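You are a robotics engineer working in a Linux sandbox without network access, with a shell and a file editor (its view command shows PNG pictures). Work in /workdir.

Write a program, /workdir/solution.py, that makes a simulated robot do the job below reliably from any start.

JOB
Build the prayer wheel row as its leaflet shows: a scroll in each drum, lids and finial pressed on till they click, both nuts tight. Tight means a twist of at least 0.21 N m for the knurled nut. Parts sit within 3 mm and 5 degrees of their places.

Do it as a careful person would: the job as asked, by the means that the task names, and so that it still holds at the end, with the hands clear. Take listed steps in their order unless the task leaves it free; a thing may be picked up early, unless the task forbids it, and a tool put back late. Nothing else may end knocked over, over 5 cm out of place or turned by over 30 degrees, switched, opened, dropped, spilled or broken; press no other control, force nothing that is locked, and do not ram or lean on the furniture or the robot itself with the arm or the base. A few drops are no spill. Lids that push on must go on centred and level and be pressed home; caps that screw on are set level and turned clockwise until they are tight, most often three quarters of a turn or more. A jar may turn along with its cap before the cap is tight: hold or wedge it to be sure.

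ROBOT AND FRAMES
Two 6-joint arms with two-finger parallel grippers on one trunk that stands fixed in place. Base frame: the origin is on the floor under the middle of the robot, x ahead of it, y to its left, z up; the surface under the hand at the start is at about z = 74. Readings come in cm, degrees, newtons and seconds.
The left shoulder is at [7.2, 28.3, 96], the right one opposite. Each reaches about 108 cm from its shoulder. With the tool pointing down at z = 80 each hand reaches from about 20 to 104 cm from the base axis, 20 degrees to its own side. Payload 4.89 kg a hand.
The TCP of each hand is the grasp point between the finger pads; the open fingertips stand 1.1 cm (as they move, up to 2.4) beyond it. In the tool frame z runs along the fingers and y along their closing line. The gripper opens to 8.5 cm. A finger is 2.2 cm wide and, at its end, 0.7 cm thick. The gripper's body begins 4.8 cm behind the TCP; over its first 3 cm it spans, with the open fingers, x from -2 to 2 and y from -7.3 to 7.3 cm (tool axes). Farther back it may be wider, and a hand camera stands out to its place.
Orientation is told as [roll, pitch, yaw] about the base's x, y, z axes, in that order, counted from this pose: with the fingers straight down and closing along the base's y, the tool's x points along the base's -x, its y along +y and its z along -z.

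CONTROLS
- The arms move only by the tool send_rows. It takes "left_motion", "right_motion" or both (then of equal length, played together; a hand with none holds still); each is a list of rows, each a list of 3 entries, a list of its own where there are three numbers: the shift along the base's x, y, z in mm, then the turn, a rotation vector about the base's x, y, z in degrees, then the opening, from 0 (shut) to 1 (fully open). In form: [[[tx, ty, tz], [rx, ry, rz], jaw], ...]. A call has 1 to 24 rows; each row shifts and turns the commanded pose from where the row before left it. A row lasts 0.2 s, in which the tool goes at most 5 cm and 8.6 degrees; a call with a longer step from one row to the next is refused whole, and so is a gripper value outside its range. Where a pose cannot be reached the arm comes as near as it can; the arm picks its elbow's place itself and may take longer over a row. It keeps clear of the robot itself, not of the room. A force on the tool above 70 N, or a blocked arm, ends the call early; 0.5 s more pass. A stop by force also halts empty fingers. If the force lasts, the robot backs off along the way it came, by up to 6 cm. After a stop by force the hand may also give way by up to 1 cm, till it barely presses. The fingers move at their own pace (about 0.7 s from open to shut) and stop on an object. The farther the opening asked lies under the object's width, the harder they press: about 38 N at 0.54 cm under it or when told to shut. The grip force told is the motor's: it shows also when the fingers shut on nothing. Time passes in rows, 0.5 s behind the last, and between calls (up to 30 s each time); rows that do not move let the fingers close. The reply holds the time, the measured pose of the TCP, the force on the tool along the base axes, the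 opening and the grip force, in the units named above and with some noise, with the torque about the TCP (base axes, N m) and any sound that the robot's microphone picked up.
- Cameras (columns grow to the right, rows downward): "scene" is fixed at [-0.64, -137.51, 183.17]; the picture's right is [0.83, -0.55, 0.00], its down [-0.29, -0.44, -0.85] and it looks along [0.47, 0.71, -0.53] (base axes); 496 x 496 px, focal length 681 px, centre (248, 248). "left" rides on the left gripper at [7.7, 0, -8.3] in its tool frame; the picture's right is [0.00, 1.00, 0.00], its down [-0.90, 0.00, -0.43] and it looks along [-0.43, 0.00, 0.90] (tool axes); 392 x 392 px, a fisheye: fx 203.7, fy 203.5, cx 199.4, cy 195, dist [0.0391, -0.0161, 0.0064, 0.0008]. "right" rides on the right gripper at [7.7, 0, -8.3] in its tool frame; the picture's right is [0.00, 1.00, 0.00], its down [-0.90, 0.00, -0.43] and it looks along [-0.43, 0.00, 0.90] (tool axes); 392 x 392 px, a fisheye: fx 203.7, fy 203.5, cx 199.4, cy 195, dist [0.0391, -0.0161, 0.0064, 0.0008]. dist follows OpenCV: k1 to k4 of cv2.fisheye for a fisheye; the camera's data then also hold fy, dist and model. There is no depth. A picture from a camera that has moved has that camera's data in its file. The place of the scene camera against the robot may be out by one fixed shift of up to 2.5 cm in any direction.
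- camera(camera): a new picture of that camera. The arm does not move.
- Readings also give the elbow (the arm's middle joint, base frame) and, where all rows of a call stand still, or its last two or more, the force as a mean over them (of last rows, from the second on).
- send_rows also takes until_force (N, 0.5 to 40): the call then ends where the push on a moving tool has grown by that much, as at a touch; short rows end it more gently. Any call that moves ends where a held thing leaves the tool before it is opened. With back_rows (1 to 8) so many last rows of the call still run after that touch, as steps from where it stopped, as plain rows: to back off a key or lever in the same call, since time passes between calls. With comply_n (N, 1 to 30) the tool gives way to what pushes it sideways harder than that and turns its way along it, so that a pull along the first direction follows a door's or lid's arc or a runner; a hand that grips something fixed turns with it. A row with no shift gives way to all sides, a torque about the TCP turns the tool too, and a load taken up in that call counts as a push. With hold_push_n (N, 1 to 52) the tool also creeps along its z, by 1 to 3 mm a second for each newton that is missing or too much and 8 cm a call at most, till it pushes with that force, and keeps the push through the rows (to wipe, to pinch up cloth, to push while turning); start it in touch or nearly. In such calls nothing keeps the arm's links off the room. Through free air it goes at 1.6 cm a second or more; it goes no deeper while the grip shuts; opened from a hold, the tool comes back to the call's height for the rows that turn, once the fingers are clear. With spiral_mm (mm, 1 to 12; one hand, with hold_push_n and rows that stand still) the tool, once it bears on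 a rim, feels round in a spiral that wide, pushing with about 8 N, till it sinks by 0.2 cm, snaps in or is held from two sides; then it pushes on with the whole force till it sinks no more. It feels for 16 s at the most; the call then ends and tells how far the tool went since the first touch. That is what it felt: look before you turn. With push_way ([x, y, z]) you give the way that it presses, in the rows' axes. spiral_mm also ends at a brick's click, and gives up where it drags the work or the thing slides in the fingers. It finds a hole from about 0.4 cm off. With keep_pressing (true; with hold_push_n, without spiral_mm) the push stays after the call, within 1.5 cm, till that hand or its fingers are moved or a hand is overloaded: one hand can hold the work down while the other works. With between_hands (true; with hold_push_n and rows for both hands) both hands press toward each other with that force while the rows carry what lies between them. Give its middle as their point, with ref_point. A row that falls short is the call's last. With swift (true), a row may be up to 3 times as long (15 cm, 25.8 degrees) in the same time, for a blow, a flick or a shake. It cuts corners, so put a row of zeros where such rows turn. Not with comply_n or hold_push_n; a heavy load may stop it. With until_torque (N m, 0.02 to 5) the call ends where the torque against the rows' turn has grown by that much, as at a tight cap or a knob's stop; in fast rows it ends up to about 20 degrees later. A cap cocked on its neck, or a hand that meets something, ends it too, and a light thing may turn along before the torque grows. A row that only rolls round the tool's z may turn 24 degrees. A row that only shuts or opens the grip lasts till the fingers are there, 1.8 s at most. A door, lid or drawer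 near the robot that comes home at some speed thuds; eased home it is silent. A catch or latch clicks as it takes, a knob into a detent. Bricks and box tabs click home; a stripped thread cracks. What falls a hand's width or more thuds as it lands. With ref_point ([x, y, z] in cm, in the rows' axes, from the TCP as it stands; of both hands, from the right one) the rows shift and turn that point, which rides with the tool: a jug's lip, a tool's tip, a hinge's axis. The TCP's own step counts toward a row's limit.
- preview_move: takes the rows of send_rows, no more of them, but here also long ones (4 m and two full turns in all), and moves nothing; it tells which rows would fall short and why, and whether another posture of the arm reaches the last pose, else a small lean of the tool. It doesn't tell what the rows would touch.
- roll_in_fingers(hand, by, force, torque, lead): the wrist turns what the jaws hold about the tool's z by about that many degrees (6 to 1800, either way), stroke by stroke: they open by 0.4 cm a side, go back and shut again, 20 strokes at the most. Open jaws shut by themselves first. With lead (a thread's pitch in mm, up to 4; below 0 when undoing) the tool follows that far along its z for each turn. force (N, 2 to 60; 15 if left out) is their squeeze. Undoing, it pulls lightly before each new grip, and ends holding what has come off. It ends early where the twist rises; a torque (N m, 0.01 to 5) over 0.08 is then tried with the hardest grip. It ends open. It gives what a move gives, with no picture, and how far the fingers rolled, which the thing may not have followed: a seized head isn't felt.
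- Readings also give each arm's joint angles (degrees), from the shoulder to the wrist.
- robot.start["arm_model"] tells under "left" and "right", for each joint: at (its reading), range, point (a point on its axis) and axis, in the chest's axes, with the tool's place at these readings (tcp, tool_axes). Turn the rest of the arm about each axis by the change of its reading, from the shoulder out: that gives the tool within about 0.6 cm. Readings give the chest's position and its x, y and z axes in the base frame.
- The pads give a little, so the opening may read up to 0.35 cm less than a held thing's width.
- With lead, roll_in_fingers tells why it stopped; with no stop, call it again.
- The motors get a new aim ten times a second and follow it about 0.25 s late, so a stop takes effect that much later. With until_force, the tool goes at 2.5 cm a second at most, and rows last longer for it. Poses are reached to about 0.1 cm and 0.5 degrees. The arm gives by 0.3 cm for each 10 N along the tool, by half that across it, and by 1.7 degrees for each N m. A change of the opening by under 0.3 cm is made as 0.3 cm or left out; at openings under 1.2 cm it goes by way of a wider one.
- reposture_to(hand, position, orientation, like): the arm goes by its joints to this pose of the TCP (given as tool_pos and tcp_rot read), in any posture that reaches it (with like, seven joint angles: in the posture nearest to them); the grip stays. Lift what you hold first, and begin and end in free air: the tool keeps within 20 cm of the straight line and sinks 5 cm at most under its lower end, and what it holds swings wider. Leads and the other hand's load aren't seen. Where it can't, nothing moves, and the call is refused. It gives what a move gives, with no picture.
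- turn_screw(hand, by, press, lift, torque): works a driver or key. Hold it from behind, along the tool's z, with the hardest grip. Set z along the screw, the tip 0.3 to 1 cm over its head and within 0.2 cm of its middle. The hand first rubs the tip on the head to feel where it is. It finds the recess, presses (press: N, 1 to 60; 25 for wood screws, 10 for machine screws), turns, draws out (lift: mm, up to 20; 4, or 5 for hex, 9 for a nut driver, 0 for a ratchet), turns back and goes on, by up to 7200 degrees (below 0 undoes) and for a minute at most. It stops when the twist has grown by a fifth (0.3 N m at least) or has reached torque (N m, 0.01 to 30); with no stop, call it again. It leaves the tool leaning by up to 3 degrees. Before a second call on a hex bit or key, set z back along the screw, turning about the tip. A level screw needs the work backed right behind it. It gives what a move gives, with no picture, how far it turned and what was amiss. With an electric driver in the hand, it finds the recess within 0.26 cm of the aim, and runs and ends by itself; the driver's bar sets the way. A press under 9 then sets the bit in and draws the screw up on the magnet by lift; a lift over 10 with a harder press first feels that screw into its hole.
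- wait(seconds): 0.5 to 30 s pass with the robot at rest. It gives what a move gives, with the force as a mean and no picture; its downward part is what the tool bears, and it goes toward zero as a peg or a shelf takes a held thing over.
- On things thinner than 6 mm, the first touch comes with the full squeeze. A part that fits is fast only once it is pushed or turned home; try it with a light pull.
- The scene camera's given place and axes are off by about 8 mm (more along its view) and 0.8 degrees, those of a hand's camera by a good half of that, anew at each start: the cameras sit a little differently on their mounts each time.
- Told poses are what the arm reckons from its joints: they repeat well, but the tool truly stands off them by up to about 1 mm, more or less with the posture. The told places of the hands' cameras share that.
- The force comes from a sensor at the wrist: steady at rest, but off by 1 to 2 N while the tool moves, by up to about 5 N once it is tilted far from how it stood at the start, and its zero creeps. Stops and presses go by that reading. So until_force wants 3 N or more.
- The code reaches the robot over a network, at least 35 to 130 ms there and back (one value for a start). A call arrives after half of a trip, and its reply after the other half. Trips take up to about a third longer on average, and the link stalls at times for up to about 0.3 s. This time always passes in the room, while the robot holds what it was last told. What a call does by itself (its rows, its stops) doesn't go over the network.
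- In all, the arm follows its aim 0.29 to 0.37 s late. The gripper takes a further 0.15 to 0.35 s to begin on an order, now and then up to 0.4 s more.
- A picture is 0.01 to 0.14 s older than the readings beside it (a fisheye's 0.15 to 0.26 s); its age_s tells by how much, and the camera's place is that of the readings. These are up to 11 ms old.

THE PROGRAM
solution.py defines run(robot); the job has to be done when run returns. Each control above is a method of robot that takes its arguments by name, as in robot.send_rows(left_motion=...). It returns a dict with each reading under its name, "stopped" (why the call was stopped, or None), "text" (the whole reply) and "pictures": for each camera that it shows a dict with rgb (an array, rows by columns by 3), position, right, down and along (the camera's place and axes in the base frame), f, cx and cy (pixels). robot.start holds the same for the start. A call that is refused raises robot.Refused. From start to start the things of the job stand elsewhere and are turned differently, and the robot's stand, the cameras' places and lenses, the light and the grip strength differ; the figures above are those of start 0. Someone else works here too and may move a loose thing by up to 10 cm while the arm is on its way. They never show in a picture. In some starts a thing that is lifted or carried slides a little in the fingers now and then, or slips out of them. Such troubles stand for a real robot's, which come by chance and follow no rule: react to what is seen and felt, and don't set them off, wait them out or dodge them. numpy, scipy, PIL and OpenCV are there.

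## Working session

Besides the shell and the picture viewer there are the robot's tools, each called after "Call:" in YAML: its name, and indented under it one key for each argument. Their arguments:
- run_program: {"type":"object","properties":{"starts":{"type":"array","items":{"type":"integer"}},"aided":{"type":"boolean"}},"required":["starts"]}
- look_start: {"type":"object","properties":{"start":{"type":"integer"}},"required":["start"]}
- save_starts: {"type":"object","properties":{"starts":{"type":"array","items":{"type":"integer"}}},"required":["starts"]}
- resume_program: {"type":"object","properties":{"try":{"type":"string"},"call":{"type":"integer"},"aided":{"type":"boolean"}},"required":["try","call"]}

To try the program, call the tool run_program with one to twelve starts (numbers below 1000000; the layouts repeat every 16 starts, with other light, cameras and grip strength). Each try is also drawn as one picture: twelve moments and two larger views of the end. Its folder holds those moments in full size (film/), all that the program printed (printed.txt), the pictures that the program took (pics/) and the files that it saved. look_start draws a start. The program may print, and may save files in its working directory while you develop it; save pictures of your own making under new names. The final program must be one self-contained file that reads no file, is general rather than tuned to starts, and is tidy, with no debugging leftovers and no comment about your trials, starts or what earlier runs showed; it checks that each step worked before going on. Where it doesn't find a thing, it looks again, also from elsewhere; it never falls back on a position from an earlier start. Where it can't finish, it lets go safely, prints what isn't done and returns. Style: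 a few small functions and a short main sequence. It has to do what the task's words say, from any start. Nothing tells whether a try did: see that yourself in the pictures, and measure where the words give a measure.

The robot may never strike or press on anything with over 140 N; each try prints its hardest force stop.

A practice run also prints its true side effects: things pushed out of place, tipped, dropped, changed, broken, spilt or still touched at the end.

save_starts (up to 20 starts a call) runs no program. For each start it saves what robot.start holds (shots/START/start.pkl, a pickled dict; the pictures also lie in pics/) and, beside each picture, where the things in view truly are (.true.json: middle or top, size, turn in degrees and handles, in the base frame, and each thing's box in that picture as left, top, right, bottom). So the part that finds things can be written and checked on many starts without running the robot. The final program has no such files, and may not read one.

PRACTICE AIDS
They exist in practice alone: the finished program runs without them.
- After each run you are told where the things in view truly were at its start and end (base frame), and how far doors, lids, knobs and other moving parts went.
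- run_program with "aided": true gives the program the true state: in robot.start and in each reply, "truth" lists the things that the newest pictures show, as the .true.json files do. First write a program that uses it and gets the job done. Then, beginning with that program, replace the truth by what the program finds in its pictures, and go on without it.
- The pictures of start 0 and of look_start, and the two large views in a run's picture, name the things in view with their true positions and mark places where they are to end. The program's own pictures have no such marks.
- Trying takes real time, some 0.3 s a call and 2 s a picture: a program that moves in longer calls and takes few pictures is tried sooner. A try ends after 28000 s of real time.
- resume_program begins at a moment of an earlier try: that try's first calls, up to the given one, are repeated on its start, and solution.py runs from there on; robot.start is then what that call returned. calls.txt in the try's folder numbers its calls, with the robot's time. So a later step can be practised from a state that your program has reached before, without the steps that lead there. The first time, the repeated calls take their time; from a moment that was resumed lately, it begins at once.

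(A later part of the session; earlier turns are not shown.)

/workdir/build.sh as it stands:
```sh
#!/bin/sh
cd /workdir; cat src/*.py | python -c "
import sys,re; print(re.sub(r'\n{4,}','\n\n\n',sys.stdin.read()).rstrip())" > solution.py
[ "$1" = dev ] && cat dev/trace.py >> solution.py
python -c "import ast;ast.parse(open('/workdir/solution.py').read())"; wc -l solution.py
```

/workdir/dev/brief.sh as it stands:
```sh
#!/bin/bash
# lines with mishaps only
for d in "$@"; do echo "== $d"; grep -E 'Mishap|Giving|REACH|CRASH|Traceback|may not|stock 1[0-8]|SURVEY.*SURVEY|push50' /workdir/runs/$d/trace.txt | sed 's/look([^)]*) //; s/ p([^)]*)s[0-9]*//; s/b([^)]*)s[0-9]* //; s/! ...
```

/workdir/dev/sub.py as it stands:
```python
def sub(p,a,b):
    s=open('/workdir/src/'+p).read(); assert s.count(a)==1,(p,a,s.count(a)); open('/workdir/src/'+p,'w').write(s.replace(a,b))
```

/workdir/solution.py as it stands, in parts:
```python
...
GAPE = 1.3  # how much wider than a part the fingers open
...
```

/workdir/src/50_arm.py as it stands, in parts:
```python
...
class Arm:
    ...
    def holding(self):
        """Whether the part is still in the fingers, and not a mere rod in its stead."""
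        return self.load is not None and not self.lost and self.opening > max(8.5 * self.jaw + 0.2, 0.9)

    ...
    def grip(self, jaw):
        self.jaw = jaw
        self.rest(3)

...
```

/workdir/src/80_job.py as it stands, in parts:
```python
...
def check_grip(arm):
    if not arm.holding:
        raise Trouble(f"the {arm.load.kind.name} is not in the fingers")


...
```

Call:
run_program:
  starts: [118,119,120,121,122,123,124,125,126,127,128,129]

```text
start 118: the program ran to its end; ended at 1386 s after 467 calls; force stops 0; side effects: none; picture: runs/030_start118/film.png
truly, at the start (base frame, cm): bearing collar middle [61.6, 6.2, 74.6], turned 76.0 degrees; copper drum middle [72.7, 5.3, 76.6], turned -64.0 degrees; prayer scroll middle [104.9, 34.0, 75.9], turned -22.0 degrees; bearing collar middle [71.8, -13.2, 74.6], turned 14.0 degrees; copper drum middle [57.0, 25.4, 76.6], turned -173.0 degrees; prayer scroll middle [67.9, 15.7, 75.9], turned 31.0 degrees; bearing collar middle [59.9, -23.8, 74.6], turned -64.0 degrees; copper drum middle [84.0, 11.1, 76.6], turned 165.0 degrees; prayer scroll middle [97.7, -9.7, 75.9], turned -135.0 degrees; turned post middle [64.1, -17.5, 78.5], turned -126.0 degrees; turned post middle [94.1, -47.1, 78.5], turned 126.0 degrees; top beam middle [71.3, -46.5, 75.1], turned -91.0 degrees; ridged roof middle [82.6, -47.2, 76.2], turned -106.0 degrees; drum lid middle [81.3, 22.8, 75.4], turned 122.0 degrees; drum lid middle [100.8, 22.1, 75.4], turned 169.0 degrees; drum lid middle [78.2, 38.8, 75.4], turned 149.0 degrees
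truly, at the end (base frame, cm): copper drum middle [83.0, -12.1, 80.2], turned -66.0 degrees; copper drum middle [83.1, -19.0, 80.2], turned -165.0 degrees; copper drum middle [83.0, -5.0, 80.2], turned 115.0 degrees; turned post middle [83.1, -24.8, 80.9], turned -77.0 degrees; turned post middle [83.0, 0.7, 80.9], turned -162.0 degrees; top beam middle [83.1, -11.9, 86.5], turned 90.0 degrees; ridged roof middle [83.1, -11.9, 89.0], turned -91.0 degrees; drum lid middle [83.0, -12.1, 83.6], turned 85.0 degrees; drum lid middle [83.1, -19.0, 83.6], turned 158.0 degrees; drum lid middle [83.0, -5.0, 83.6], turned 113.0 degrees; knurled nut middle [83.1, -24.8, 88.0], turned 161.0 degrees; knurled nut middle [82.9, 0.8, 88.0], turned 71.0 degrees; roof finial middle [83.1, -11.9, 92.1], turned -95.0 degrees
0 mishaps; ['The prayer wheel row is built.'] end t=1386.5 calls=468 cpu=54 mem=327

start 119: the program ran to its end; ended at 1498 s after 501 calls; force stops 0; side effects: none; picture: runs/030_start119/film.png
truly, at the start (base frame, cm): bearing collar middle [59.6, 20.3, 74.6], turned -139.0 degrees; copper drum middle [76.8, 56.4, 76.6], turned 41.0 degrees; prayer scroll middle [68.7, 11.5, 75.9], turned -78.0 degrees; bearing collar middle [66.3, -2.6, 74.6], turned -131.0 degrees; copper drum middle [94.4, 49.1, 76.6], turned 170.0 degrees; prayer scroll middle [68.1, 31.6, 75.9], turned -173.0 degrees; bearing collar middle [64.3, -10.6, 74.6], turned -119.0 degrees; copper drum middle [57.3, 41.6, 76.6], turned -101.0 degrees; prayer scroll middle [93.5, 34.6, 75.9], turned -17.0 degrees; turned post middle [91.0, 5.8, 78.5], turned -37.0 degrees; turned post middle [75.4, 2.2, 78.5], turned 73.0 degrees; top beam middle [73.0, -29.0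, 75.1], turned -90.0 degrees; ridged roof middle [89.7, -27.2, 76.2], turned 157.0 degrees; drum lid middle [76.1, 36.9, 75.4], turned -76.0 degrees; drum lid middle [80.4, 24.5, 75.4], turned 42.0 degrees; drum lid middle [108.7, 30.3, 75.4], turned -175.0 degrees
truly, at the end (base frame, cm): copper drum middle [83.0, 2.9, 80.2], turned -21.0 degrees; copper drum middle [83.0, -4.1, 80.2], turned 121.0 degrees; copper drum middle [83.0, 9.9, 80.2], turned -160.0 degrees; turned post middle [82.9, -9.9, 80.9], turned -87.0 degrees; turned post middle [83.0, 15.7, 80.9], turned 33.0 degrees; top beam middle [82.9, 2.9, 86.5], turned 90.0 degrees; ridged roof middle [83.0, 2.9, 89.0], turned -90.0 degrees; drum lid middle [83.0, 9.9, 83.6], turned -106.0 degrees; drum lid middle [83.0, 2.9, 83.6], turned 20.0 degrees; drum lid middle [83.0, -4.1, 83.6], turned -179.0 degrees; knurled nut middle [83.0, 15.7, 88.0], turned -64.0 degrees; knurled nut middle [82.9, -9.9, 88.0], turned 65.0 degrees; roof finial middle [83.0, 2.9, 92.1], turned -90.0 degrees
2 mishaps; ['The prayer wheel row is built.'] end t=1497.5 calls=502 cpu=62 mem=333

start 120: the program ran to its end; ended at 1705 s after 597 calls; force stops 0; side effects: none; picture: runs/030_start120/film.png
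truly, at the start (base frame, cm): bearing collar middle [73.8, 9.6, 74.6], turned 21.0 degrees; copper drum middle [84.5, 32.1, 76.6], turned -129.0 degrees; prayer scroll middle [92.2, 12.1, 75.9], turned -141.0 degrees; bearing collar middle [86.9, -27.7, 74.6], turned 90.0 degrees; copper drum middle [71.5, 20.5, 76.6], turned -109.0 degrees; prayer scroll middle [57.5, 37.5, 75.9], turned 50.0 degrees; bearing collar middle [74.1, 0.1, 74.6], turned 62.0 degrees; copper drum middle [53.2, 9.8, 76.6], turned 110.0 degrees; prayer scroll middle [99.9, 32.6, 75.9], turned -112.0 degrees; turned post middle [86.6, -41.4, 78.5], turned 161.0 degrees; turned post middle [75.1, -8.4, 78.5], turned -69.0 degrees; top beam middle [74.1, -33.2, 75.1], turned -93.0 degrees; ridged roof middle [60.9, -38.0, 76.2], turned -128.0 degrees; drum lid middle [91.2, 21.7, 75.4], turned -173.0 degrees; drum lid middle [53.6, 21.6, 75.4], turned -123.0 degrees; drum lid middle [76.5, 42.3, 75.4], turned -152.0 degrees
truly, at the end (base frame, cm): copper drum middle [83.1, -2.1, 80.2], turned -170.0 degrees; copper drum middle [83.0, 4.9, 80.2], turned -144.0 degrees; copper drum middle [83.1, -9.1, 80.2], turned 115.0 degrees; turned post middle [83.1, 10.7, 80.9], turned -140.0 degrees; turned post middle [83.0, -14.9, 80.9], turned -28.0 degrees; top beam middle [83.1, -2.0, 86.5], turned 90.0 degrees; ridged roof middle [83.1, -2.1, 89.0], turned -90.0 degrees; drum lid middle [83.1, -9.1, 83.6], turned 177.0 degrees; drum lid middle [83.0, 4.9, 83.6], turned -132.0 degrees; drum lid middle [83.1, -2.1, 83.6], turned -178.0 degrees; knurled nut middle [83.0, 10.7, 88.0], turned -29.0 degrees; knurled nut middle [83.0, -14.9, 88.0], turned 66.0 degrees; roof finial middle [83.1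, -2.1, 92.1], turned 90.0 degrees
4 mishaps; ['The prayer wheel row is built.'] end t=1705.3 calls=598 cpu=68 mem=320

start 121: the program ran to its end; ended at 1480 s after 501 calls; force stops 0; side effects: none; picture: runs/030_start121/film.png
truly, at the start (base frame, cm): bearing collar middle [76.3, -31.0, 74.6], turned 60.0 degrees; copper drum middle [78.8, 17.3, 76.6], turned -7.0 degrees; prayer scroll middle [78.6, 28.3, 75.9], turned -161.0 degrees; bearing collar middle [86.0, 10.5, 74.6], turned 134.0 degrees; copper drum middle [54.1, 7.7, 76.6], turned -137.0 degrees; prayer scroll middle [94.3, 0.4, 75.9], turned 9.0 degrees; bearing collar middle [57.9, -26.2, 74.6], turned 12.0 degrees; copper drum middle [65.3, 20.0, 76.6], turned -46.0 degrees; prayer scroll middle [74.5, 37.5, 75.9], turned 41.0 degrees; turned post middle [103.7, -48.6, 78.5], turned 56.0 degrees; turned post middle [85.4, -43.9, 78.5], turned -90.0 degrees; top beam middle [67.6, -31.6, 75.1], turned -91.0 degrees; ridged roof middle [76.9, -47.9, 76.2], turned -78.0 degrees; drum lid middle [72.0, 4.0, 75.4], turned -42.0 degrees; drum lid middle [94.6, 22.2, 75.4], turned -101.0 degrees; drum lid middle [100.7, 33.6, 75.4], turned 29.0 degrees
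truly, at the end (base frame, cm): copper drum middle [82.9, -5.0, 80.2], turned -58.0 degrees; copper drum middle [82.9, -12.1, 80.2], turned -143.0 degrees; copper drum middle [82.9, -19.0, 80.2], turned -39.0 degrees; turned post middle [83.0, 0.8, 80.9], turned 128.0 degrees; turned post middle [82.8, -24.8, 80.9], turned -19.0 degrees; top beam middle [83.0, -12.1, 86.5], turned 90.0 degrees; ridged roof middle [82.9, -12.0, 89.0], turned 90.0 degrees; drum lid middle [82.9, -19.0, 83.6], turned -67.0 degrees; drum lid middle [82.9, -5.0, 83.6], turned -132.0 degrees; drum lid middle [82.9, -12.1, 83.6], turned -11.0 degrees; knurled nut middle [82.9, -24.9, 88.0], turned -110.0 degrees; knurled nut middle [82.9, 0.7, 88.0], turned -147.0 degrees; roof finial middle [82.9, -12.0, 92.1], turned -89.0 degrees
1 mishaps; ['The prayer wheel row is built.'] end t=1480.1 calls=502 cpu=56 mem=306

start 122: the program ran to its end; ended at 1828 s after 631 calls; force stops 0; side effects: none; picture: runs/030_start122/film.png
truly, at the start (base frame, cm): bearing collar middle [90.7, -10.1, 74.6], turned -91.0 degrees; copper drum middle [60.4, 5.4, 76.6], turned -177.0 degrees; prayer scroll middle [61.3, -6.5, 75.9], turned -24.0 degrees; bearing collar middle [71.7, 10.1, 74.6], turned -162.0 degrees; copper drum middle [96.9, 16.0, 76.6], turned 19.0 degrees; prayer scroll middle [87.2, 8.4, 75.9], turned 146.0 degrees; bearing collar middle [93.3, 8.5, 74.6], turned -116.0 degrees; copper drum middle [75.4, 38.5, 76.6], turned 98.0 degrees; prayer scroll middle [77.6, 16.1, 75.9], turned 30.0 degrees; turned post middle [92.1, -66.1, 78.5], turned 161.0 degrees; turned post middle [95.5, -44.6, 78.5], turned 75.0 degrees; top beam middle [62.8, -37.9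, 75.1], turned -66.0 degrees; ridged roof middle [78.0, -41.3, 76.2], turned -90.0 degrees; drum lid middle [91.2, 37.2, 75.4], turned 92.0 degrees; drum lid middle [69.5, 20.0, 75.4], turned -23.0 degrees; drum lid middle [99.6, 32.7, 75.4], turned -143.0 degrees
truly, at the end (base frame, cm): copper drum middle [83.0, -12.0, 80.2], turned -176.0 degrees; copper drum middle [82.9, -19.0, 80.2], turned -31.0 degrees; copper drum middle [83.0, -5.0, 80.2], turned 34.0 degrees; turned post middle [82.9, -24.8, 80.9], turned -118.0 degrees; turned post middle [83.0, 0.8, 80.9], turned 142.0 degrees; top beam middle [82.9, -11.9, 86.5], turned 90.0 degrees; ridged roof middle [82.9, -12.0, 89.0], turned 90.0 degrees; drum lid middle [83.0, -5.0, 83.6], turned 48.0 degrees; drum lid middle [82.9, -19.0, 83.6], turned -68.0 degrees; drum lid middle [83.0, -12.0, 83.6], turned 168.0 degrees; knurled nut middle [83.0, 0.8, 88.0], turned 92.0 degrees; knurled nut middle [82.9, -24.8, 88.0], turned 6.0 degrees; roof finial middle [82.9, -12.0, 92.1], turned -92.0 degrees
7 mishaps; ['The prayer wheel row is built.'] end t=1827.9 calls=632 cpu=85 mem=327

start 123: the program ran to its end; ended at 1444 s after 486 calls; force stops 0; side effects: none; picture: runs/030_start123/film.png
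truly, at the start (base frame, cm): bearing collar middle [66.2, -14.4, 74.6], turned -59.0 degrees; copper drum middle [54.3, 33.2, 76.6], turned -154.0 degrees; prayer scroll middle [77.5, 29.0, 75.9], turned -79.0 degrees; bearing collar middle [79.9, -12.3, 74.6], turned -82.0 degrees; copper drum middle [84.4, 27.4, 76.6], turned -91.0 degrees; prayer scroll middle [70.6, 44.4, 75.9], turned -101.0 degrees; bearing collar middle [68.2, 8.1, 74.6], turned -161.0 degrees; copper drum middle [80.9, 54.6, 76.6], turned -123.0 degrees; prayer scroll middle [108.2, 40.6, 75.9], turned 79.0 degrees; turned post middle [64.2, 1.2, 78.5], turned -84.0 degrees; turned post middle [105.4, -32.2, 78.5], turned -122.0 degrees; top beam middle [72.9, -21.5, 75.1], turned -90.0 degrees; ridged roof middle [86.6, -33.6, 76.2], turned 65.0 degrees; drum lid middle [57.2, 21.2, 75.4], turned 84.0 degrees; drum lid middle [92.0, 15.5, 75.4], turned 9.0 degrees; drum lid middle [92.3, 35.6, 75.4], turned -15.0 degrees
truly, at the end (base frame, cm): copper drum middle [83.0, 7.9, 80.2], turned 166.0 degrees; copper drum middle [83.0, 1.0, 80.2], turned -151.0 degrees; copper drum middle [82.9, 14.9, 80.2], turned 176.0 degrees; turned post middle [82.9, 20.7, 80.9], turned -128.0 degrees; turned post middle [83.0, -4.8, 80.9], turned -53.0 degrees; top beam middle [82.9, 8.1, 86.5], turned -90.0 degrees; ridged roof middle [82.9, 8.0, 89.0], turned 90.0 degrees; drum lid middle [82.9, 14.9, 83.6], turned 93.0 degrees; drum lid middle [83.0, 1.0, 83.6], turned 122.0 degrees; drum lid middle [83.0, 7.9, 83.6], turned -32.0 degrees; knurled nut middle [83.0, -4.8, 88.0], turned -85.0 degrees; knurled nut middle [82.9, 20.8, 88.0], turned 29.0 degrees; roof finial middle [82.9, 8.0,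 92.1], turned -85.0 degrees
0 mishaps; ['The prayer wheel row is built.'] end t=1443.9 calls=487 cpu=62 mem=329

start 124: the program ran to its end; ended at 1441 s after 477 calls; force stops 0; side effects: none; picture: runs/030_start124/film.png
truly, at the start (base frame, cm): bearing collar middle [54.1, -20.0, 74.6], turned -35.0 degrees; copper drum middle [62.8, 7.3, 76.6], turned 10.0 degrees; prayer scroll middle [96.3, 2.3, 75.9], turned 4.0 degrees; bearing collar middle [74.5, 4.3, 74.6], turned 169.0 degrees; copper drum middle [54.0, 11.0, 76.6], turned -153.0 degrees; prayer scroll middle [52.7, 26.5, 75.9], turned -8.0 degrees; bearing collar middle [91.8, -17.6, 74.6], turned 97.0 degrees; copper drum middle [71.1, 12.6, 76.6], turned 58.0 degrees; prayer scroll middle [84.8, 26.1, 75.9], turned 87.0 degrees; turned post middle [86.5, -48.4, 78.5], turned 146.0 degrees; turned post middle [93.2, -41.4, 78.5], turned -127.0 degrees; top beam middle [72.2, -29.8, 75.1], turned -88.0 degrees; ridged roof middle [82.4, -30.3, 76.2], turned -94.0 degrees; drum lid middle [62.3, 19.5, 75.4], turned 169.0 degrees; drum lid middle [91.3, 50.6, 75.4], turned 123.0 degrees; drum lid middle [93.8, 29.8, 75.4], turned 160.0 degrees
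truly, at the end (base frame, cm): copper drum middle [82.9, 5.0, 80.2], turned -10.0 degrees; copper drum middle [82.9, -9.0, 80.2], turned -153.0 degrees; copper drum middle [83.0, -2.0, 80.2], turned 68.0 degrees; turned post middle [82.9, -14.9, 80.9], turned -144.0 degrees; turned post middle [83.0, 10.8, 80.9], turned -63.0 degrees; top beam middle [83.0, -2.0, 86.5], turned 90.0 degrees; ridged roof middle [83.1, -1.9, 89.0], turned -90.0 degrees; drum lid middle [82.9, 5.0, 83.6], turned 157.0 degrees; drum lid middle [83.0, -2.0, 83.6], turned 92.0 degrees; drum lid middle [82.9, -9.0, 83.6], turned 133.0 degrees; knurled nut middle [82.9, -14.8, 88.0], turned -136.0 degrees; knurled nut middle [82.9, 10.8, 88.0], turned 24.0 degrees; roof finial middle [83.1, -1.9, 92.1], turned -92.0 degrees
0 mishaps; ['The prayer wheel row is built.'] end t=1440.8 calls=478 cpu=67 mem=326

start 125: the program ran to its end; ended at 1539 s after 511 calls; force stops 0; side effects: none; picture: runs/030_start125/film.png
truly, at the start (base frame, cm): bearing collar middle [91.0, -1.5, 74.6], turned 144.0 degrees; copper drum middle [98.2, 40.6, 76.6], turned 9.0 degrees; prayer scroll middle [54.3, 7.5, 75.9], turned 95.0 degrees; bearing collar middle [71.6, 13.9, 74.6], turned 89.0 degrees; copper drum middle [71.8, 24.3, 76.6], turned 44.0 degrees; prayer scroll middle [71.1, 32.5, 75.9], turned -87.0 degrees; bearing collar middle [55.7, -9.9, 74.6], turned -36.0 degrees; copper drum middle [83.4, 50.5, 76.6], turned -168.0 degrees; prayer scroll middle [109.8, 24.5, 75.9], turned -83.0 degrees; turned post middle [59.6, -16.0, 78.5], turned -170.0 degrees; turned post middle [92.4, -17.9, 78.5], turned 118.0 degrees; top beam middle [71.2, -25.4, 75.1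], turned -85.0 degrees; ridged roof middle [79.7, -25.1, 76.2], turned -89.0 degrees; drum lid middle [80.5, 25.1, 75.4], turned 12.0 degrees; drum lid middle [70.6, 43.5, 75.4], turned -110.0 degrees; drum lid middle [82.0, 40.2, 75.4], turned -109.0 degrees
truly, at the end (base frame, cm): copper drum middle [82.9, -3.9, 80.2], turned -41.0 degrees; copper drum middle [82.9, 10.0, 80.2], turned 5.0 degrees; copper drum middle [83.0, 3.0, 80.2], turned 130.0 degrees; turned post middle [82.8, -9.8, 80.9], turned -117.0 degrees; turned post middle [82.9, 15.9, 80.9], turned 173.0 degrees; top beam middle [82.8, 3.1, 86.5], turned 90.0 degrees; ridged roof middle [82.7, 3.1, 89.0], turned -90.0 degrees; drum lid middle [82.9, -3.9, 83.6], turned -9.0 degrees; drum lid middle [82.9, 10.0, 83.6], turned -133.0 degrees; drum lid middle [83.0, 3.0, 83.6], turned -133.0 degrees; knurled nut middle [82.9, -9.8, 88.0], turned 118.0 degrees; knurled nut middle [82.9, 15.8, 88.0], turned 119.0 degrees; roof finial middle [82.7, 3.1, 92.1], turned -91.0 degrees
0 mishaps; ['The prayer wheel row is built.'] end t=1539.2 calls=512 cpu=60 mem=330

start 126: the program ran to its end; ended at 1375 s after 480 calls; force stops 0; side effects: none; picture: runs/030_start126/film.png
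truly, at the start (base frame, cm): bearing collar middle [70.5, 24.3, 74.6], turned -75.0 degrees; copper drum middle [73.3, 15.3, 76.6], turned -111.0 degrees; prayer scroll middle [104.9, 36.1, 75.9], turned -92.0 degrees; bearing collar middle [60.7, 8.3, 74.6], turned -85.0 degrees; copper drum middle [78.8, 37.7, 76.6], turned 149.0 degrees; prayer scroll middle [90.7, 46.4, 75.9], turned 132.0 degrees; bearing collar middle [91.9, 16.6, 74.6], turned -139.0 degrees; copper drum middle [57.8, 41.2, 76.6], turned 85.0 degrees; prayer scroll middle [94.7, 37.4, 75.9], turned 30.0 degrees; turned post middle [101.5, -25.3, 78.5], turned -65.0 degrees; turned post middle [92.9, -2.9, 78.5], turned 130.0 degrees; top beam middle [80.7, -28.4, 75.1], turned -65.0 degrees; ridged roof middle [54.5, -11.5, 76.2], turned 77.0 degrees; drum lid middle [93.6, 27.0, 75.4], turned 96.0 degrees; drum lid middle [95.2, 8.9, 75.4], turned -138.0 degrees; drum lid middle [71.3, 53.7, 75.4], turned -160.0 degrees
truly, at the end (base frame, cm): copper drum middle [83.0, 14.9, 80.2], turned -142.0 degrees; copper drum middle [83.0, 1.0, 80.2], turned 95.0 degrees; copper drum middle [82.9, 8.0, 80.2], turned 37.0 degrees; turned post middle [83.1, 20.8, 80.9], turned 2.0 degrees; turned post middle [82.9, -4.9, 80.9], turned 161.0 degrees; top beam middle [83.0, 8.0, 86.5], turned 90.0 degrees; ridged roof middle [83.1, 7.9, 89.0], turned 90.0 degrees; drum lid middle [82.9, 8.0, 83.6], turned 75.0 degrees; drum lid middle [83.0, 1.0, 83.6], turned -87.0 degrees; drum lid middle [83.0, 14.9, 83.6], turned -176.0 degrees; knurled nut middle [82.9, -4.8, 88.0], turned -177.0 degrees; knurled nut middle [83.0, 20.8, 88.0], turned -46.0 degrees; roof finial middle [83.1, 7.9, 92.1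], turned -130.0 degrees
1 mishaps; ['The prayer wheel row is built.'] end t=1375.3 calls=481 cpu=57 mem=330

start 127: the program ran to its end; ended at 1466 s after 492 calls; force stops 0; side effects: none; picture: runs/030_start127/film.png
truly, at the start (base frame, cm): bearing collar middle [44.2, -60.7, 74.6], turned -127.0 degrees; copper drum middle [68.5, -25.7, 76.6], turned 170.0 degrees; prayer scroll middle [82.6, -7.6, 75.9], turned -85.0 degrees; bearing collar middle [76.7, -62.9, 74.6], turned 14.0 degrees; copper drum middle [99.0, -9.2, 76.6], turned 123.0 degrees; prayer scroll middle [66.6, 0.3, 75.9], turned -154.0 degrees; bearing collar middle [55.5, -36.3, 74.6], turned 152.0 degrees; copper drum middle [37.9, -40.8, 76.6], turned 156.0 degrees; prayer scroll middle [58.9, -2.5, 75.9], turned -99.0 degrees; turned post middle [77.0, -84.7, 78.5], turned 156.0 degrees; turned post middle [83.0, -91.9, 78.5], turned 19.0 degrees; top beam middle [57.2, -74.8, 75.1], turned -92.0 degrees; ridged roof middle [64.8, -74.2, 76.2], turned -93.0 degrees; drum lid middle [59.6, -12.9, 75.4], turned -82.0 degrees; drum lid middle [79.8, -37.7, 75.4], turned -15.0 degrees; drum lid middle [53.9, -23.0, 75.4], turned 39.0 degrees
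truly, at the end (base frame, cm): copper drum middle [68.1, -46.8, 80.2], turned 116.0 degrees; prayer scroll middle [68.2, -39.7, 80.1], turned -67.0 degrees; copper drum middle [68.2, -53.8, 80.2], turned 51.0 degrees; copper drum middle [68.1, -39.8, 80.2], turned 114.0 degrees; turned post middle [68.1, -59.6, 80.9], turned 144.0 degrees; turned post middle [68.1, -34.2, 80.9], turned 128.0 degrees; top beam middle [68.1, -46.8, 86.5], turned -90.0 degrees; ridged roof middle [68.1, -46.8, 89.0], turned 90.0 degrees; drum lid middle [68.1, -46.8, 83.6], turned -131.0 degrees; drum lid middle [68.2, -53.8, 83.6], turned 14.0 degrees; drum lid middle [68.1, -39.8, 83.6], turned 10.0 degrees; knurled nut middle [68.1, -59.7, 88.0], turned -151.0 degrees; knurled nut middle [68.1, -34.1, 88.0], turned -149.0 degrees; roof finial middle [68.1, -46.8, 92.1], turned 151.0 degrees
3 mishaps; ['The prayer wheel row is built.'] end t=1465.8 calls=493 cpu=49 mem=291

start 128: the program ran to its end; ended at 1758 s after 590 calls; force stops 0; side effects: none; picture: runs/030_start128/film.png
truly, at the start (base frame, cm): bearing collar middle [83.1, 22.3, 74.6], turned 90.0 degrees; copper drum middle [67.7, 10.0, 76.6], turned -173.0 degrees; prayer scroll middle [70.1, 0.2, 75.9], turned 171.0 degrees; bearing collar middle [57.3, 16.8, 74.6], turned 70.0 degrees; copper drum middle [56.5, 32.0, 76.6], turned -101.0 degrees; prayer scroll middle [87.9, 32.5, 75.9], turned -80.0 degrees; bearing collar middle [75.1, -15.4, 74.6], turned -49.0 degrees; copper drum middle [80.8, 37.0, 76.6], turned 82.0 degrees; prayer scroll middle [91.0, 41.5, 75.9], turned 57.0 degrees; turned post middle [111.9, -32.3, 78.5], turned 88.0 degrees; turned post middle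 [92.8, -19.1, 78.5], turned -159.0 degrees; top beam middle [55.1, -8.7, 75.1], turned 125.0 degrees; ridged roof middle [87.8, -37.3, 76.2], turned -76.0 degrees; drum lid middle [93.9, -11.9, 75.4], turned 76.0 degrees; drum lid middle [97.6, 30.1, 75.4], turned -1.0 degrees; drum lid middle [101.9, 21.8, 75.4], turned -168.0 degrees
truly, at the end (base frame, cm): copper drum middle [83.0, -9.0, 80.2], turned -163.0 degrees; copper drum middle [83.0, 4.9, 80.2], turned -142.0 degrees; copper drum middle [83.0, -2.0, 80.2], turned 37.0 degrees; turned post middle [83.0, 10.8, 80.9], turned 53.0 degrees; turned post middle [83.0, -14.8, 80.9], turned -97.0 degrees; top beam middle [83.0, -2.0, 86.5], turned -91.0 degrees; ridged roof middle [83.0, -2.1, 89.0], turned 89.0 degrees; drum lid middle [83.0, -9.0, 83.6], turned 42.0 degrees; drum lid middle [83.0, 4.9, 83.6], turned -23.0 degrees; drum lid middle [83.0, -2.0, 83.6], turned -178.0 degrees; knurled nut middle [82.9, -14.8, 88.0], turned 113.0 degrees; knurled nut middle [83.1, 10.8, 88.0], turned -23.0 degrees; roof finial middle [83.0, -2.1, 92.1], turned -87.0 degrees
3 mishaps; ['The prayer wheel row is built.'] end t=1758.0 calls=591 cpu=83 mem=314

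start 129: the program ran to its end; ended at 1432 s after 484 calls; force stops 0; side effects: none; picture: runs/030_start129/film.png
truly, at the start (base frame, cm): bearing collar middle [95.6, 7.9, 74.6], turned -105.0 degrees; copper drum middle [93.9, 23.0, 76.6], turned -116.0 degrees; prayer scroll middle [68.3, 38.4, 75.9], turned -170.0 degrees; bearing collar middle [69.6, -2.0, 74.6], turned 88.0 degrees; copper drum middle [58.5, 15.1, 76.6], turned 49.0 degrees; prayer scroll middle [111.2, 44.8, 75.9], turned 100.0 degrees; bearing collar middle [77.9, 29.0, 74.6], turned -3.0 degrees; copper drum middle [92.6, 44.0, 76.6], turned -102.0 degrees; prayer scroll middle [86.1, 28.7, 75.9], turned -153.0 degrees; turned post middle [86.1, -24.2, 78.5], turned -113.0 degrees; turned post middle [97.1, -4.5, 78.5], turned -26.0 degrees; top beam middle [64.6, -21.8, 75.1], turned -176.0 degrees; ridged roof middle [78.9, -43.1, 76.2], turned -145.0 degrees; drum lid middle [95.1, 32.0, 75.4], turned 70.0 degrees; drum lid middle [74.6, 60.0, 75.4], turned 80.0 degrees; drum lid middle [84.7, 62.5, 75.4], turned 54.0 degrees
truly, at the end (base frame, cm): copper drum middle [83.1, 0.9, 80.2], turned -137.0 degrees; copper drum middle [83.0, 7.9, 80.2], turned 28.0 degrees; copper drum middle [83.0, 14.9, 80.2], turned -150.0 degrees; turned post middle [83.1, -4.9, 80.9], turned -52.0 degrees; turned post middle [82.9, 20.7, 80.9], turned 2.0 degrees; top beam middle [83.1, 8.0, 86.5], turned 90.0 degrees; ridged roof middle [83.1, 7.9, 89.0], turned -90.0 degrees; drum lid middle [83.1, 0.9, 83.6], turned 48.0 degrees; drum lid middle [83.0, 14.9, 83.6], turned 48.0 degrees; drum lid middle [83.0, 7.9, 83.6], turned 13.0 degrees; knurled nut middle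 [83.0, -4.8, 88.0], turned -107.0 degrees; knurled nut middle [82.9, 20.8, 88.0], turned 90.0 degrees; roof finial middle [83.1, 7.9, 92.1], turned 82.0 degrees
0 mishaps; ['The prayer wheel row is built.'] end t=1431.5 calls=485 cpu=58 mem=328
```

```bash
cd /workdir && bash dev/brief.sh $(cd runs; ls -d 030_*) | sed 's/the \([a-z]*\) has slipped out of the fingers/SLIP/; s/the \([a-z]*\) has slid in the fingers/SLID/; s/SPIRAL([^)]*)/SP/g' | cut -c1-200; grep -h -o "seat[0-9-]*" runs/030_*/trace.txt | sort | uniq -c | sort -k2.5n | head -5; grep -h "nut/0.*roll" runs/030_*/trace.txt | grep -o "T1.*" | sed 's/\[torque asked for\]/!/; s/SPIRAL/SP/' | tr '\n' ';'
```

```text
== 030_start118
== 030_start119
#76 collar/0 l lean0 (60,20)->0 g0.00 the collar was not gripped! INSPECT(60,20)=collar/0(53.8,24.0) 
#408 nut/0 r lean8u (84,-16)->lean8u(67,-2) g2.88 <thud> <LEFT> SLIP! INSPECT(67,-2)=nut/0(68.9,-3.7) 
== 030_start120
#69 collar/0 l lean0 (74,10)->7.0 g2.80 <thud> <LEFT> SLIP! INSPECT(79,7)=collar/180(72.4,8.5) 
#197 drum/0 l lean0 (72,20)->7.0 g4.96 <LEFT> SLIP! INSPECT(72,20)=drum/0(72.0,20.2) 
#287 scroll/0 l lean16u (100,32)->-7.0 g3.48 SLID! T0.32 INSPECT(100,33)=scroll/0(100.0,32.5) 
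#521 roof/0 r lean0 (61,-38)->0 g1.60 SLID! T0.65 INSPECT(61,-38)=roof/0(60.9,-38.2) 
== 030_start121
#150 drum/0 r lean0 (65,20)->-7.0 g5.04 <thud> <LEFT> SLIP! INSPECT(66,19)=drum/0(65.2,20.3) 
== 030_start122
#90 collar/0 r lean0 (91,-10)->-7.0 g2.59 SLID! T0.21 INSPECT(91,-10)=collar/0(90.6,-10.2) 
#114 collar/0 r lean0 (91,-10)->-7.0 g2.59 SLID! T0.34 INSPECT(91,-10)=collar/0(90.6,-10.3) 
#194 drum/0 l lean8u (75,39)->7.0 g5.04 <LEFT> SLIP! INSPECT(75,39)=drum/0(75.0,38.6) 
#270 scroll/0 l lean8u (78,16)->7.0 the scroll was not gripped! INSPECT(78,16)=scroll/0(84.9,13.7) 
#326 lid/0 r lean0 (70,20)->-7.0 g1.73 <thud> <LEFT> SLIP! INSPECT(70,18)=lid/0(69.7,20.1) 
#344 lid/0 r lean0 (70,20)->-7.0 g1.73 <thud> <LEFT> SLIP! INSPECT(70,18)=lid/131(69.8,22.2) 
#526 nut/0 r lean0 (75,-56)->-12.8 g2.88 <thud> <LEFT> SLIP! INSPECT(77,-48)=nut/0(75.9,-54.6) 
== 030_start123
== 030_start124
== 030_start125
== 030_start126
#128 drum/0 l lean0 (58,41)->0 the drum is not where it was! INSPECT(58,41)=drum/0(65.1,45.3) 
== 030_start127
#185 scroll/0 r lean0 (83,-8)->7.0 g3.72 <thud> <LEFT> SLIP! INSPECT(70,-36)=scroll/0(72.2,-22.7) 
#202 scroll/0 r lean0 (72,-23)->7.0 g3.63 <thud> <LEFT> SLIP! INSPECT(70,-32)=scroll/90(71.8,-22.3) 
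#352 post/0 r lean8u (83,-92)->12.8 g2.61 SLID! T1.18 INSPECT(83,-92)=post/0(83.2,-91.8) 
== 030_start128
#147 drum/0 l lean0 (81,37)->0 g4.97 <LEFT> SLIP! INSPECT(81,37)=drum/0(81.0,36.8) 
#226 scroll/0 l lean0 (91,41)->0 g3.73 <thud> <LEFT> SLIP! INSPECT(85,11)=scroll/0(86.5,17.7) 
#512 finial/100 r lean28u (75,-43)->0 g1.76 <thud> <LEFT> SLIP! INSPECT(78,-30) SURVEY INSPECT(72,-13)=finial/100(71.6,-13.2) 
== 030_start129
      1 seat18
      1 seat27
      1 seat31
      1 seat33
      1 seat35
T13.40 roll720 roll720 roll691! seat83 ;T13.76 SP(-.17,.01,-.36) T13.32 roll720 roll720 roll720 roll0! seat59 ;T13.79 SP(-.06,.10,-.42) T13.36 roll720 roll720 roll720 roll0! seat69 ;T13.58 roll720 roll720 roll720 roll151! seat78 ;T13.37 roll720 roll720 roll720 roll0! seat85 ;T13.49 roll720 roll720 roll720 roll51! seat63 ;T13.94 SP(.17,-.15,-.52) T13.38 roll720 roll720 roll691! seat77 ;T13.92 SP(-.03,-.28,-.53) T13.40 roll720 roll720 roll685! seat75 ;T13.85 SP(.08,-.07,-.38) T13.39 roll720 roll720 roll720 roll8! seat62 ;T13.75 SP(.17,.14,-.04) T13.32 roll720 roll720 roll720 roll0! seat62 ;T13.92 SP(.15,.10,-.52) T13.38 roll720 roll720 roll720 roll18! seat68 ;T13.89 SP(.09,.40,-.52) T13.38 roll720 roll720 roll720 roll0! seat77 ;T13.39 roll720 roll720 roll694! seat83 ;T13.90 SP(-.09,-.33,-.53) T13.37 roll720 roll720 roll720 roll7! seat51 ;T13.91 SP(.10,-.07,-.39) T13.38 roll720 roll720 roll720 roll20! seat64 ;T13.70 SP(.02,.12,.00) T13.34 roll720 roll720 roll720 roll19! seat70 ;T13.91 SP(-.28,.15,-.54) T13.38 roll720 roll720 roll720 roll0! seat71 ;T13.38 roll720 roll720 roll720 roll8! seat83 ;T13.52 roll720 roll720 roll720 roll124! seat83 ;T13.40 roll720 roll720 roll720 roll22! seat79 ;T13.37 roll720 roll720 roll720 roll0! seat77 ;T13.40 roll720 roll720 roll720 roll7! seat55 ;T13.75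 SP(-.01,-.07,-.06) T13.33 roll720 roll720 roll720 roll8! seat80 ;T13.66 SP(.00,.03,-.02) T13.36 roll720 roll720 roll720 roll8! seat80 ;
```

```bash
cd /workdir/dev && python - <<'EOF'
from sub import sub
sub('50_arm.py', '"""Whether the part is still in the fingers, and not a mere rod in its stead."""', '"""Whether the part is still in the fingers; a bare rod keeps them less than 0.9 cm apart."""')
sub('80_job.py', '''    if not arm.holding:
        arm.grip((step.width + GAPE) / 8.5)
''', '''    if not arm.holding:  # it has slipped onto the thread, and is taken again there
        arm.grip((step.width + GAPE) / 8.5)
''')
EOF
cd /workdir && ./build.sh && cp solution.py /tmp/clean_031.py && awk 'length>120' solution.py | wc -l && diff /tmp/clean_023.py solution.py; grep -n -E "open\(|pickle|truth|import " solution.py; sed -n 1,22p solution.py
```

```text
1424 solution.py
0
674c674
<         self.mount, self.jaw, self.load, self.clicks = np.zeros(6), 1.0, None, 0
---
>         self.mount, self.jaw, self.load, self.lost, self.clicks = np.zeros(6), 1.0, None, False, 0
735a736
>         self.lost |= "left the tool" in str(self.reply["stopped"])
755c756,757
<         return self.load is not None and self.opening > 8.5 * self.jaw + 0.2
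---
>         """Whether the part is still in the fingers; a bare rod keeps them less than 0.9 cm apart."""
>         return self.load is not None and not self.lost and self.opening > max(8.5 * self.jaw + 0.2, 0.9)
800a803,804
>         if self.load and not self.holding:
>             raise Trouble(f"the {self.load.kind.name} has slipped out of the fingers")
1229c1233
<         arm.load = held_as(arm.pose, thing)
---
>         arm.load, arm.lost = held_as(arm.pose, thing), False
1282c1286
< def screw_tight(arm):
---
> def screw_tight(arm, step):
1283a1288,1290
>     if not arm.holding:  # it has slipped onto the thread, and is taken again there
>         arm.grip((step.width + GAPE) / 8.5)
>         arm.lower(foot_height(arm) - step.stop, 5)
1341c1348
<     fast = step.kind is not NUT or screw_tight(arm)
---
>     fast = step.kind is not NUT or screw_tight(arm, step)
6:import copy
7:import itertools
8:from contextlib import suppress
9:from dataclasses import dataclass, replace
10:from functools import cache, cached_property
12:import cv2
13:import numpy as np
14:from scipy.ndimage import binary_erosion
15:from scipy.optimize import least_squares
16:from scipy.spatial import cKDTree
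17:from scipy.spatial.distance import cdist
18:from scipy.spatial.transform import Rotation
"""Builds the prayer wheel row in the order of its leaflet.

Lengths are in cm and angles in degrees.  A pose is a 4 x 4 matrix in the base frame; a part's own
frame has its origin under its middle, z along its bore and x along its length.
"""
import copy
import itertools
from contextlib import suppress
from dataclasses import dataclass, replace
from functools import cache, cached_property

import cv2
import numpy as np
from scipy.ndimage import binary_erosion
from scipy.optimize import least_squares
from scipy.spatial import cKDTree
from scipy.spatial.distance import cdist
from scipy.spatial.transform import Rotation

TABLE = 74.0
X, Y, Z = np.eye(3)
DOWN = np.diag([-1.0, 1.0, -1.0])
```

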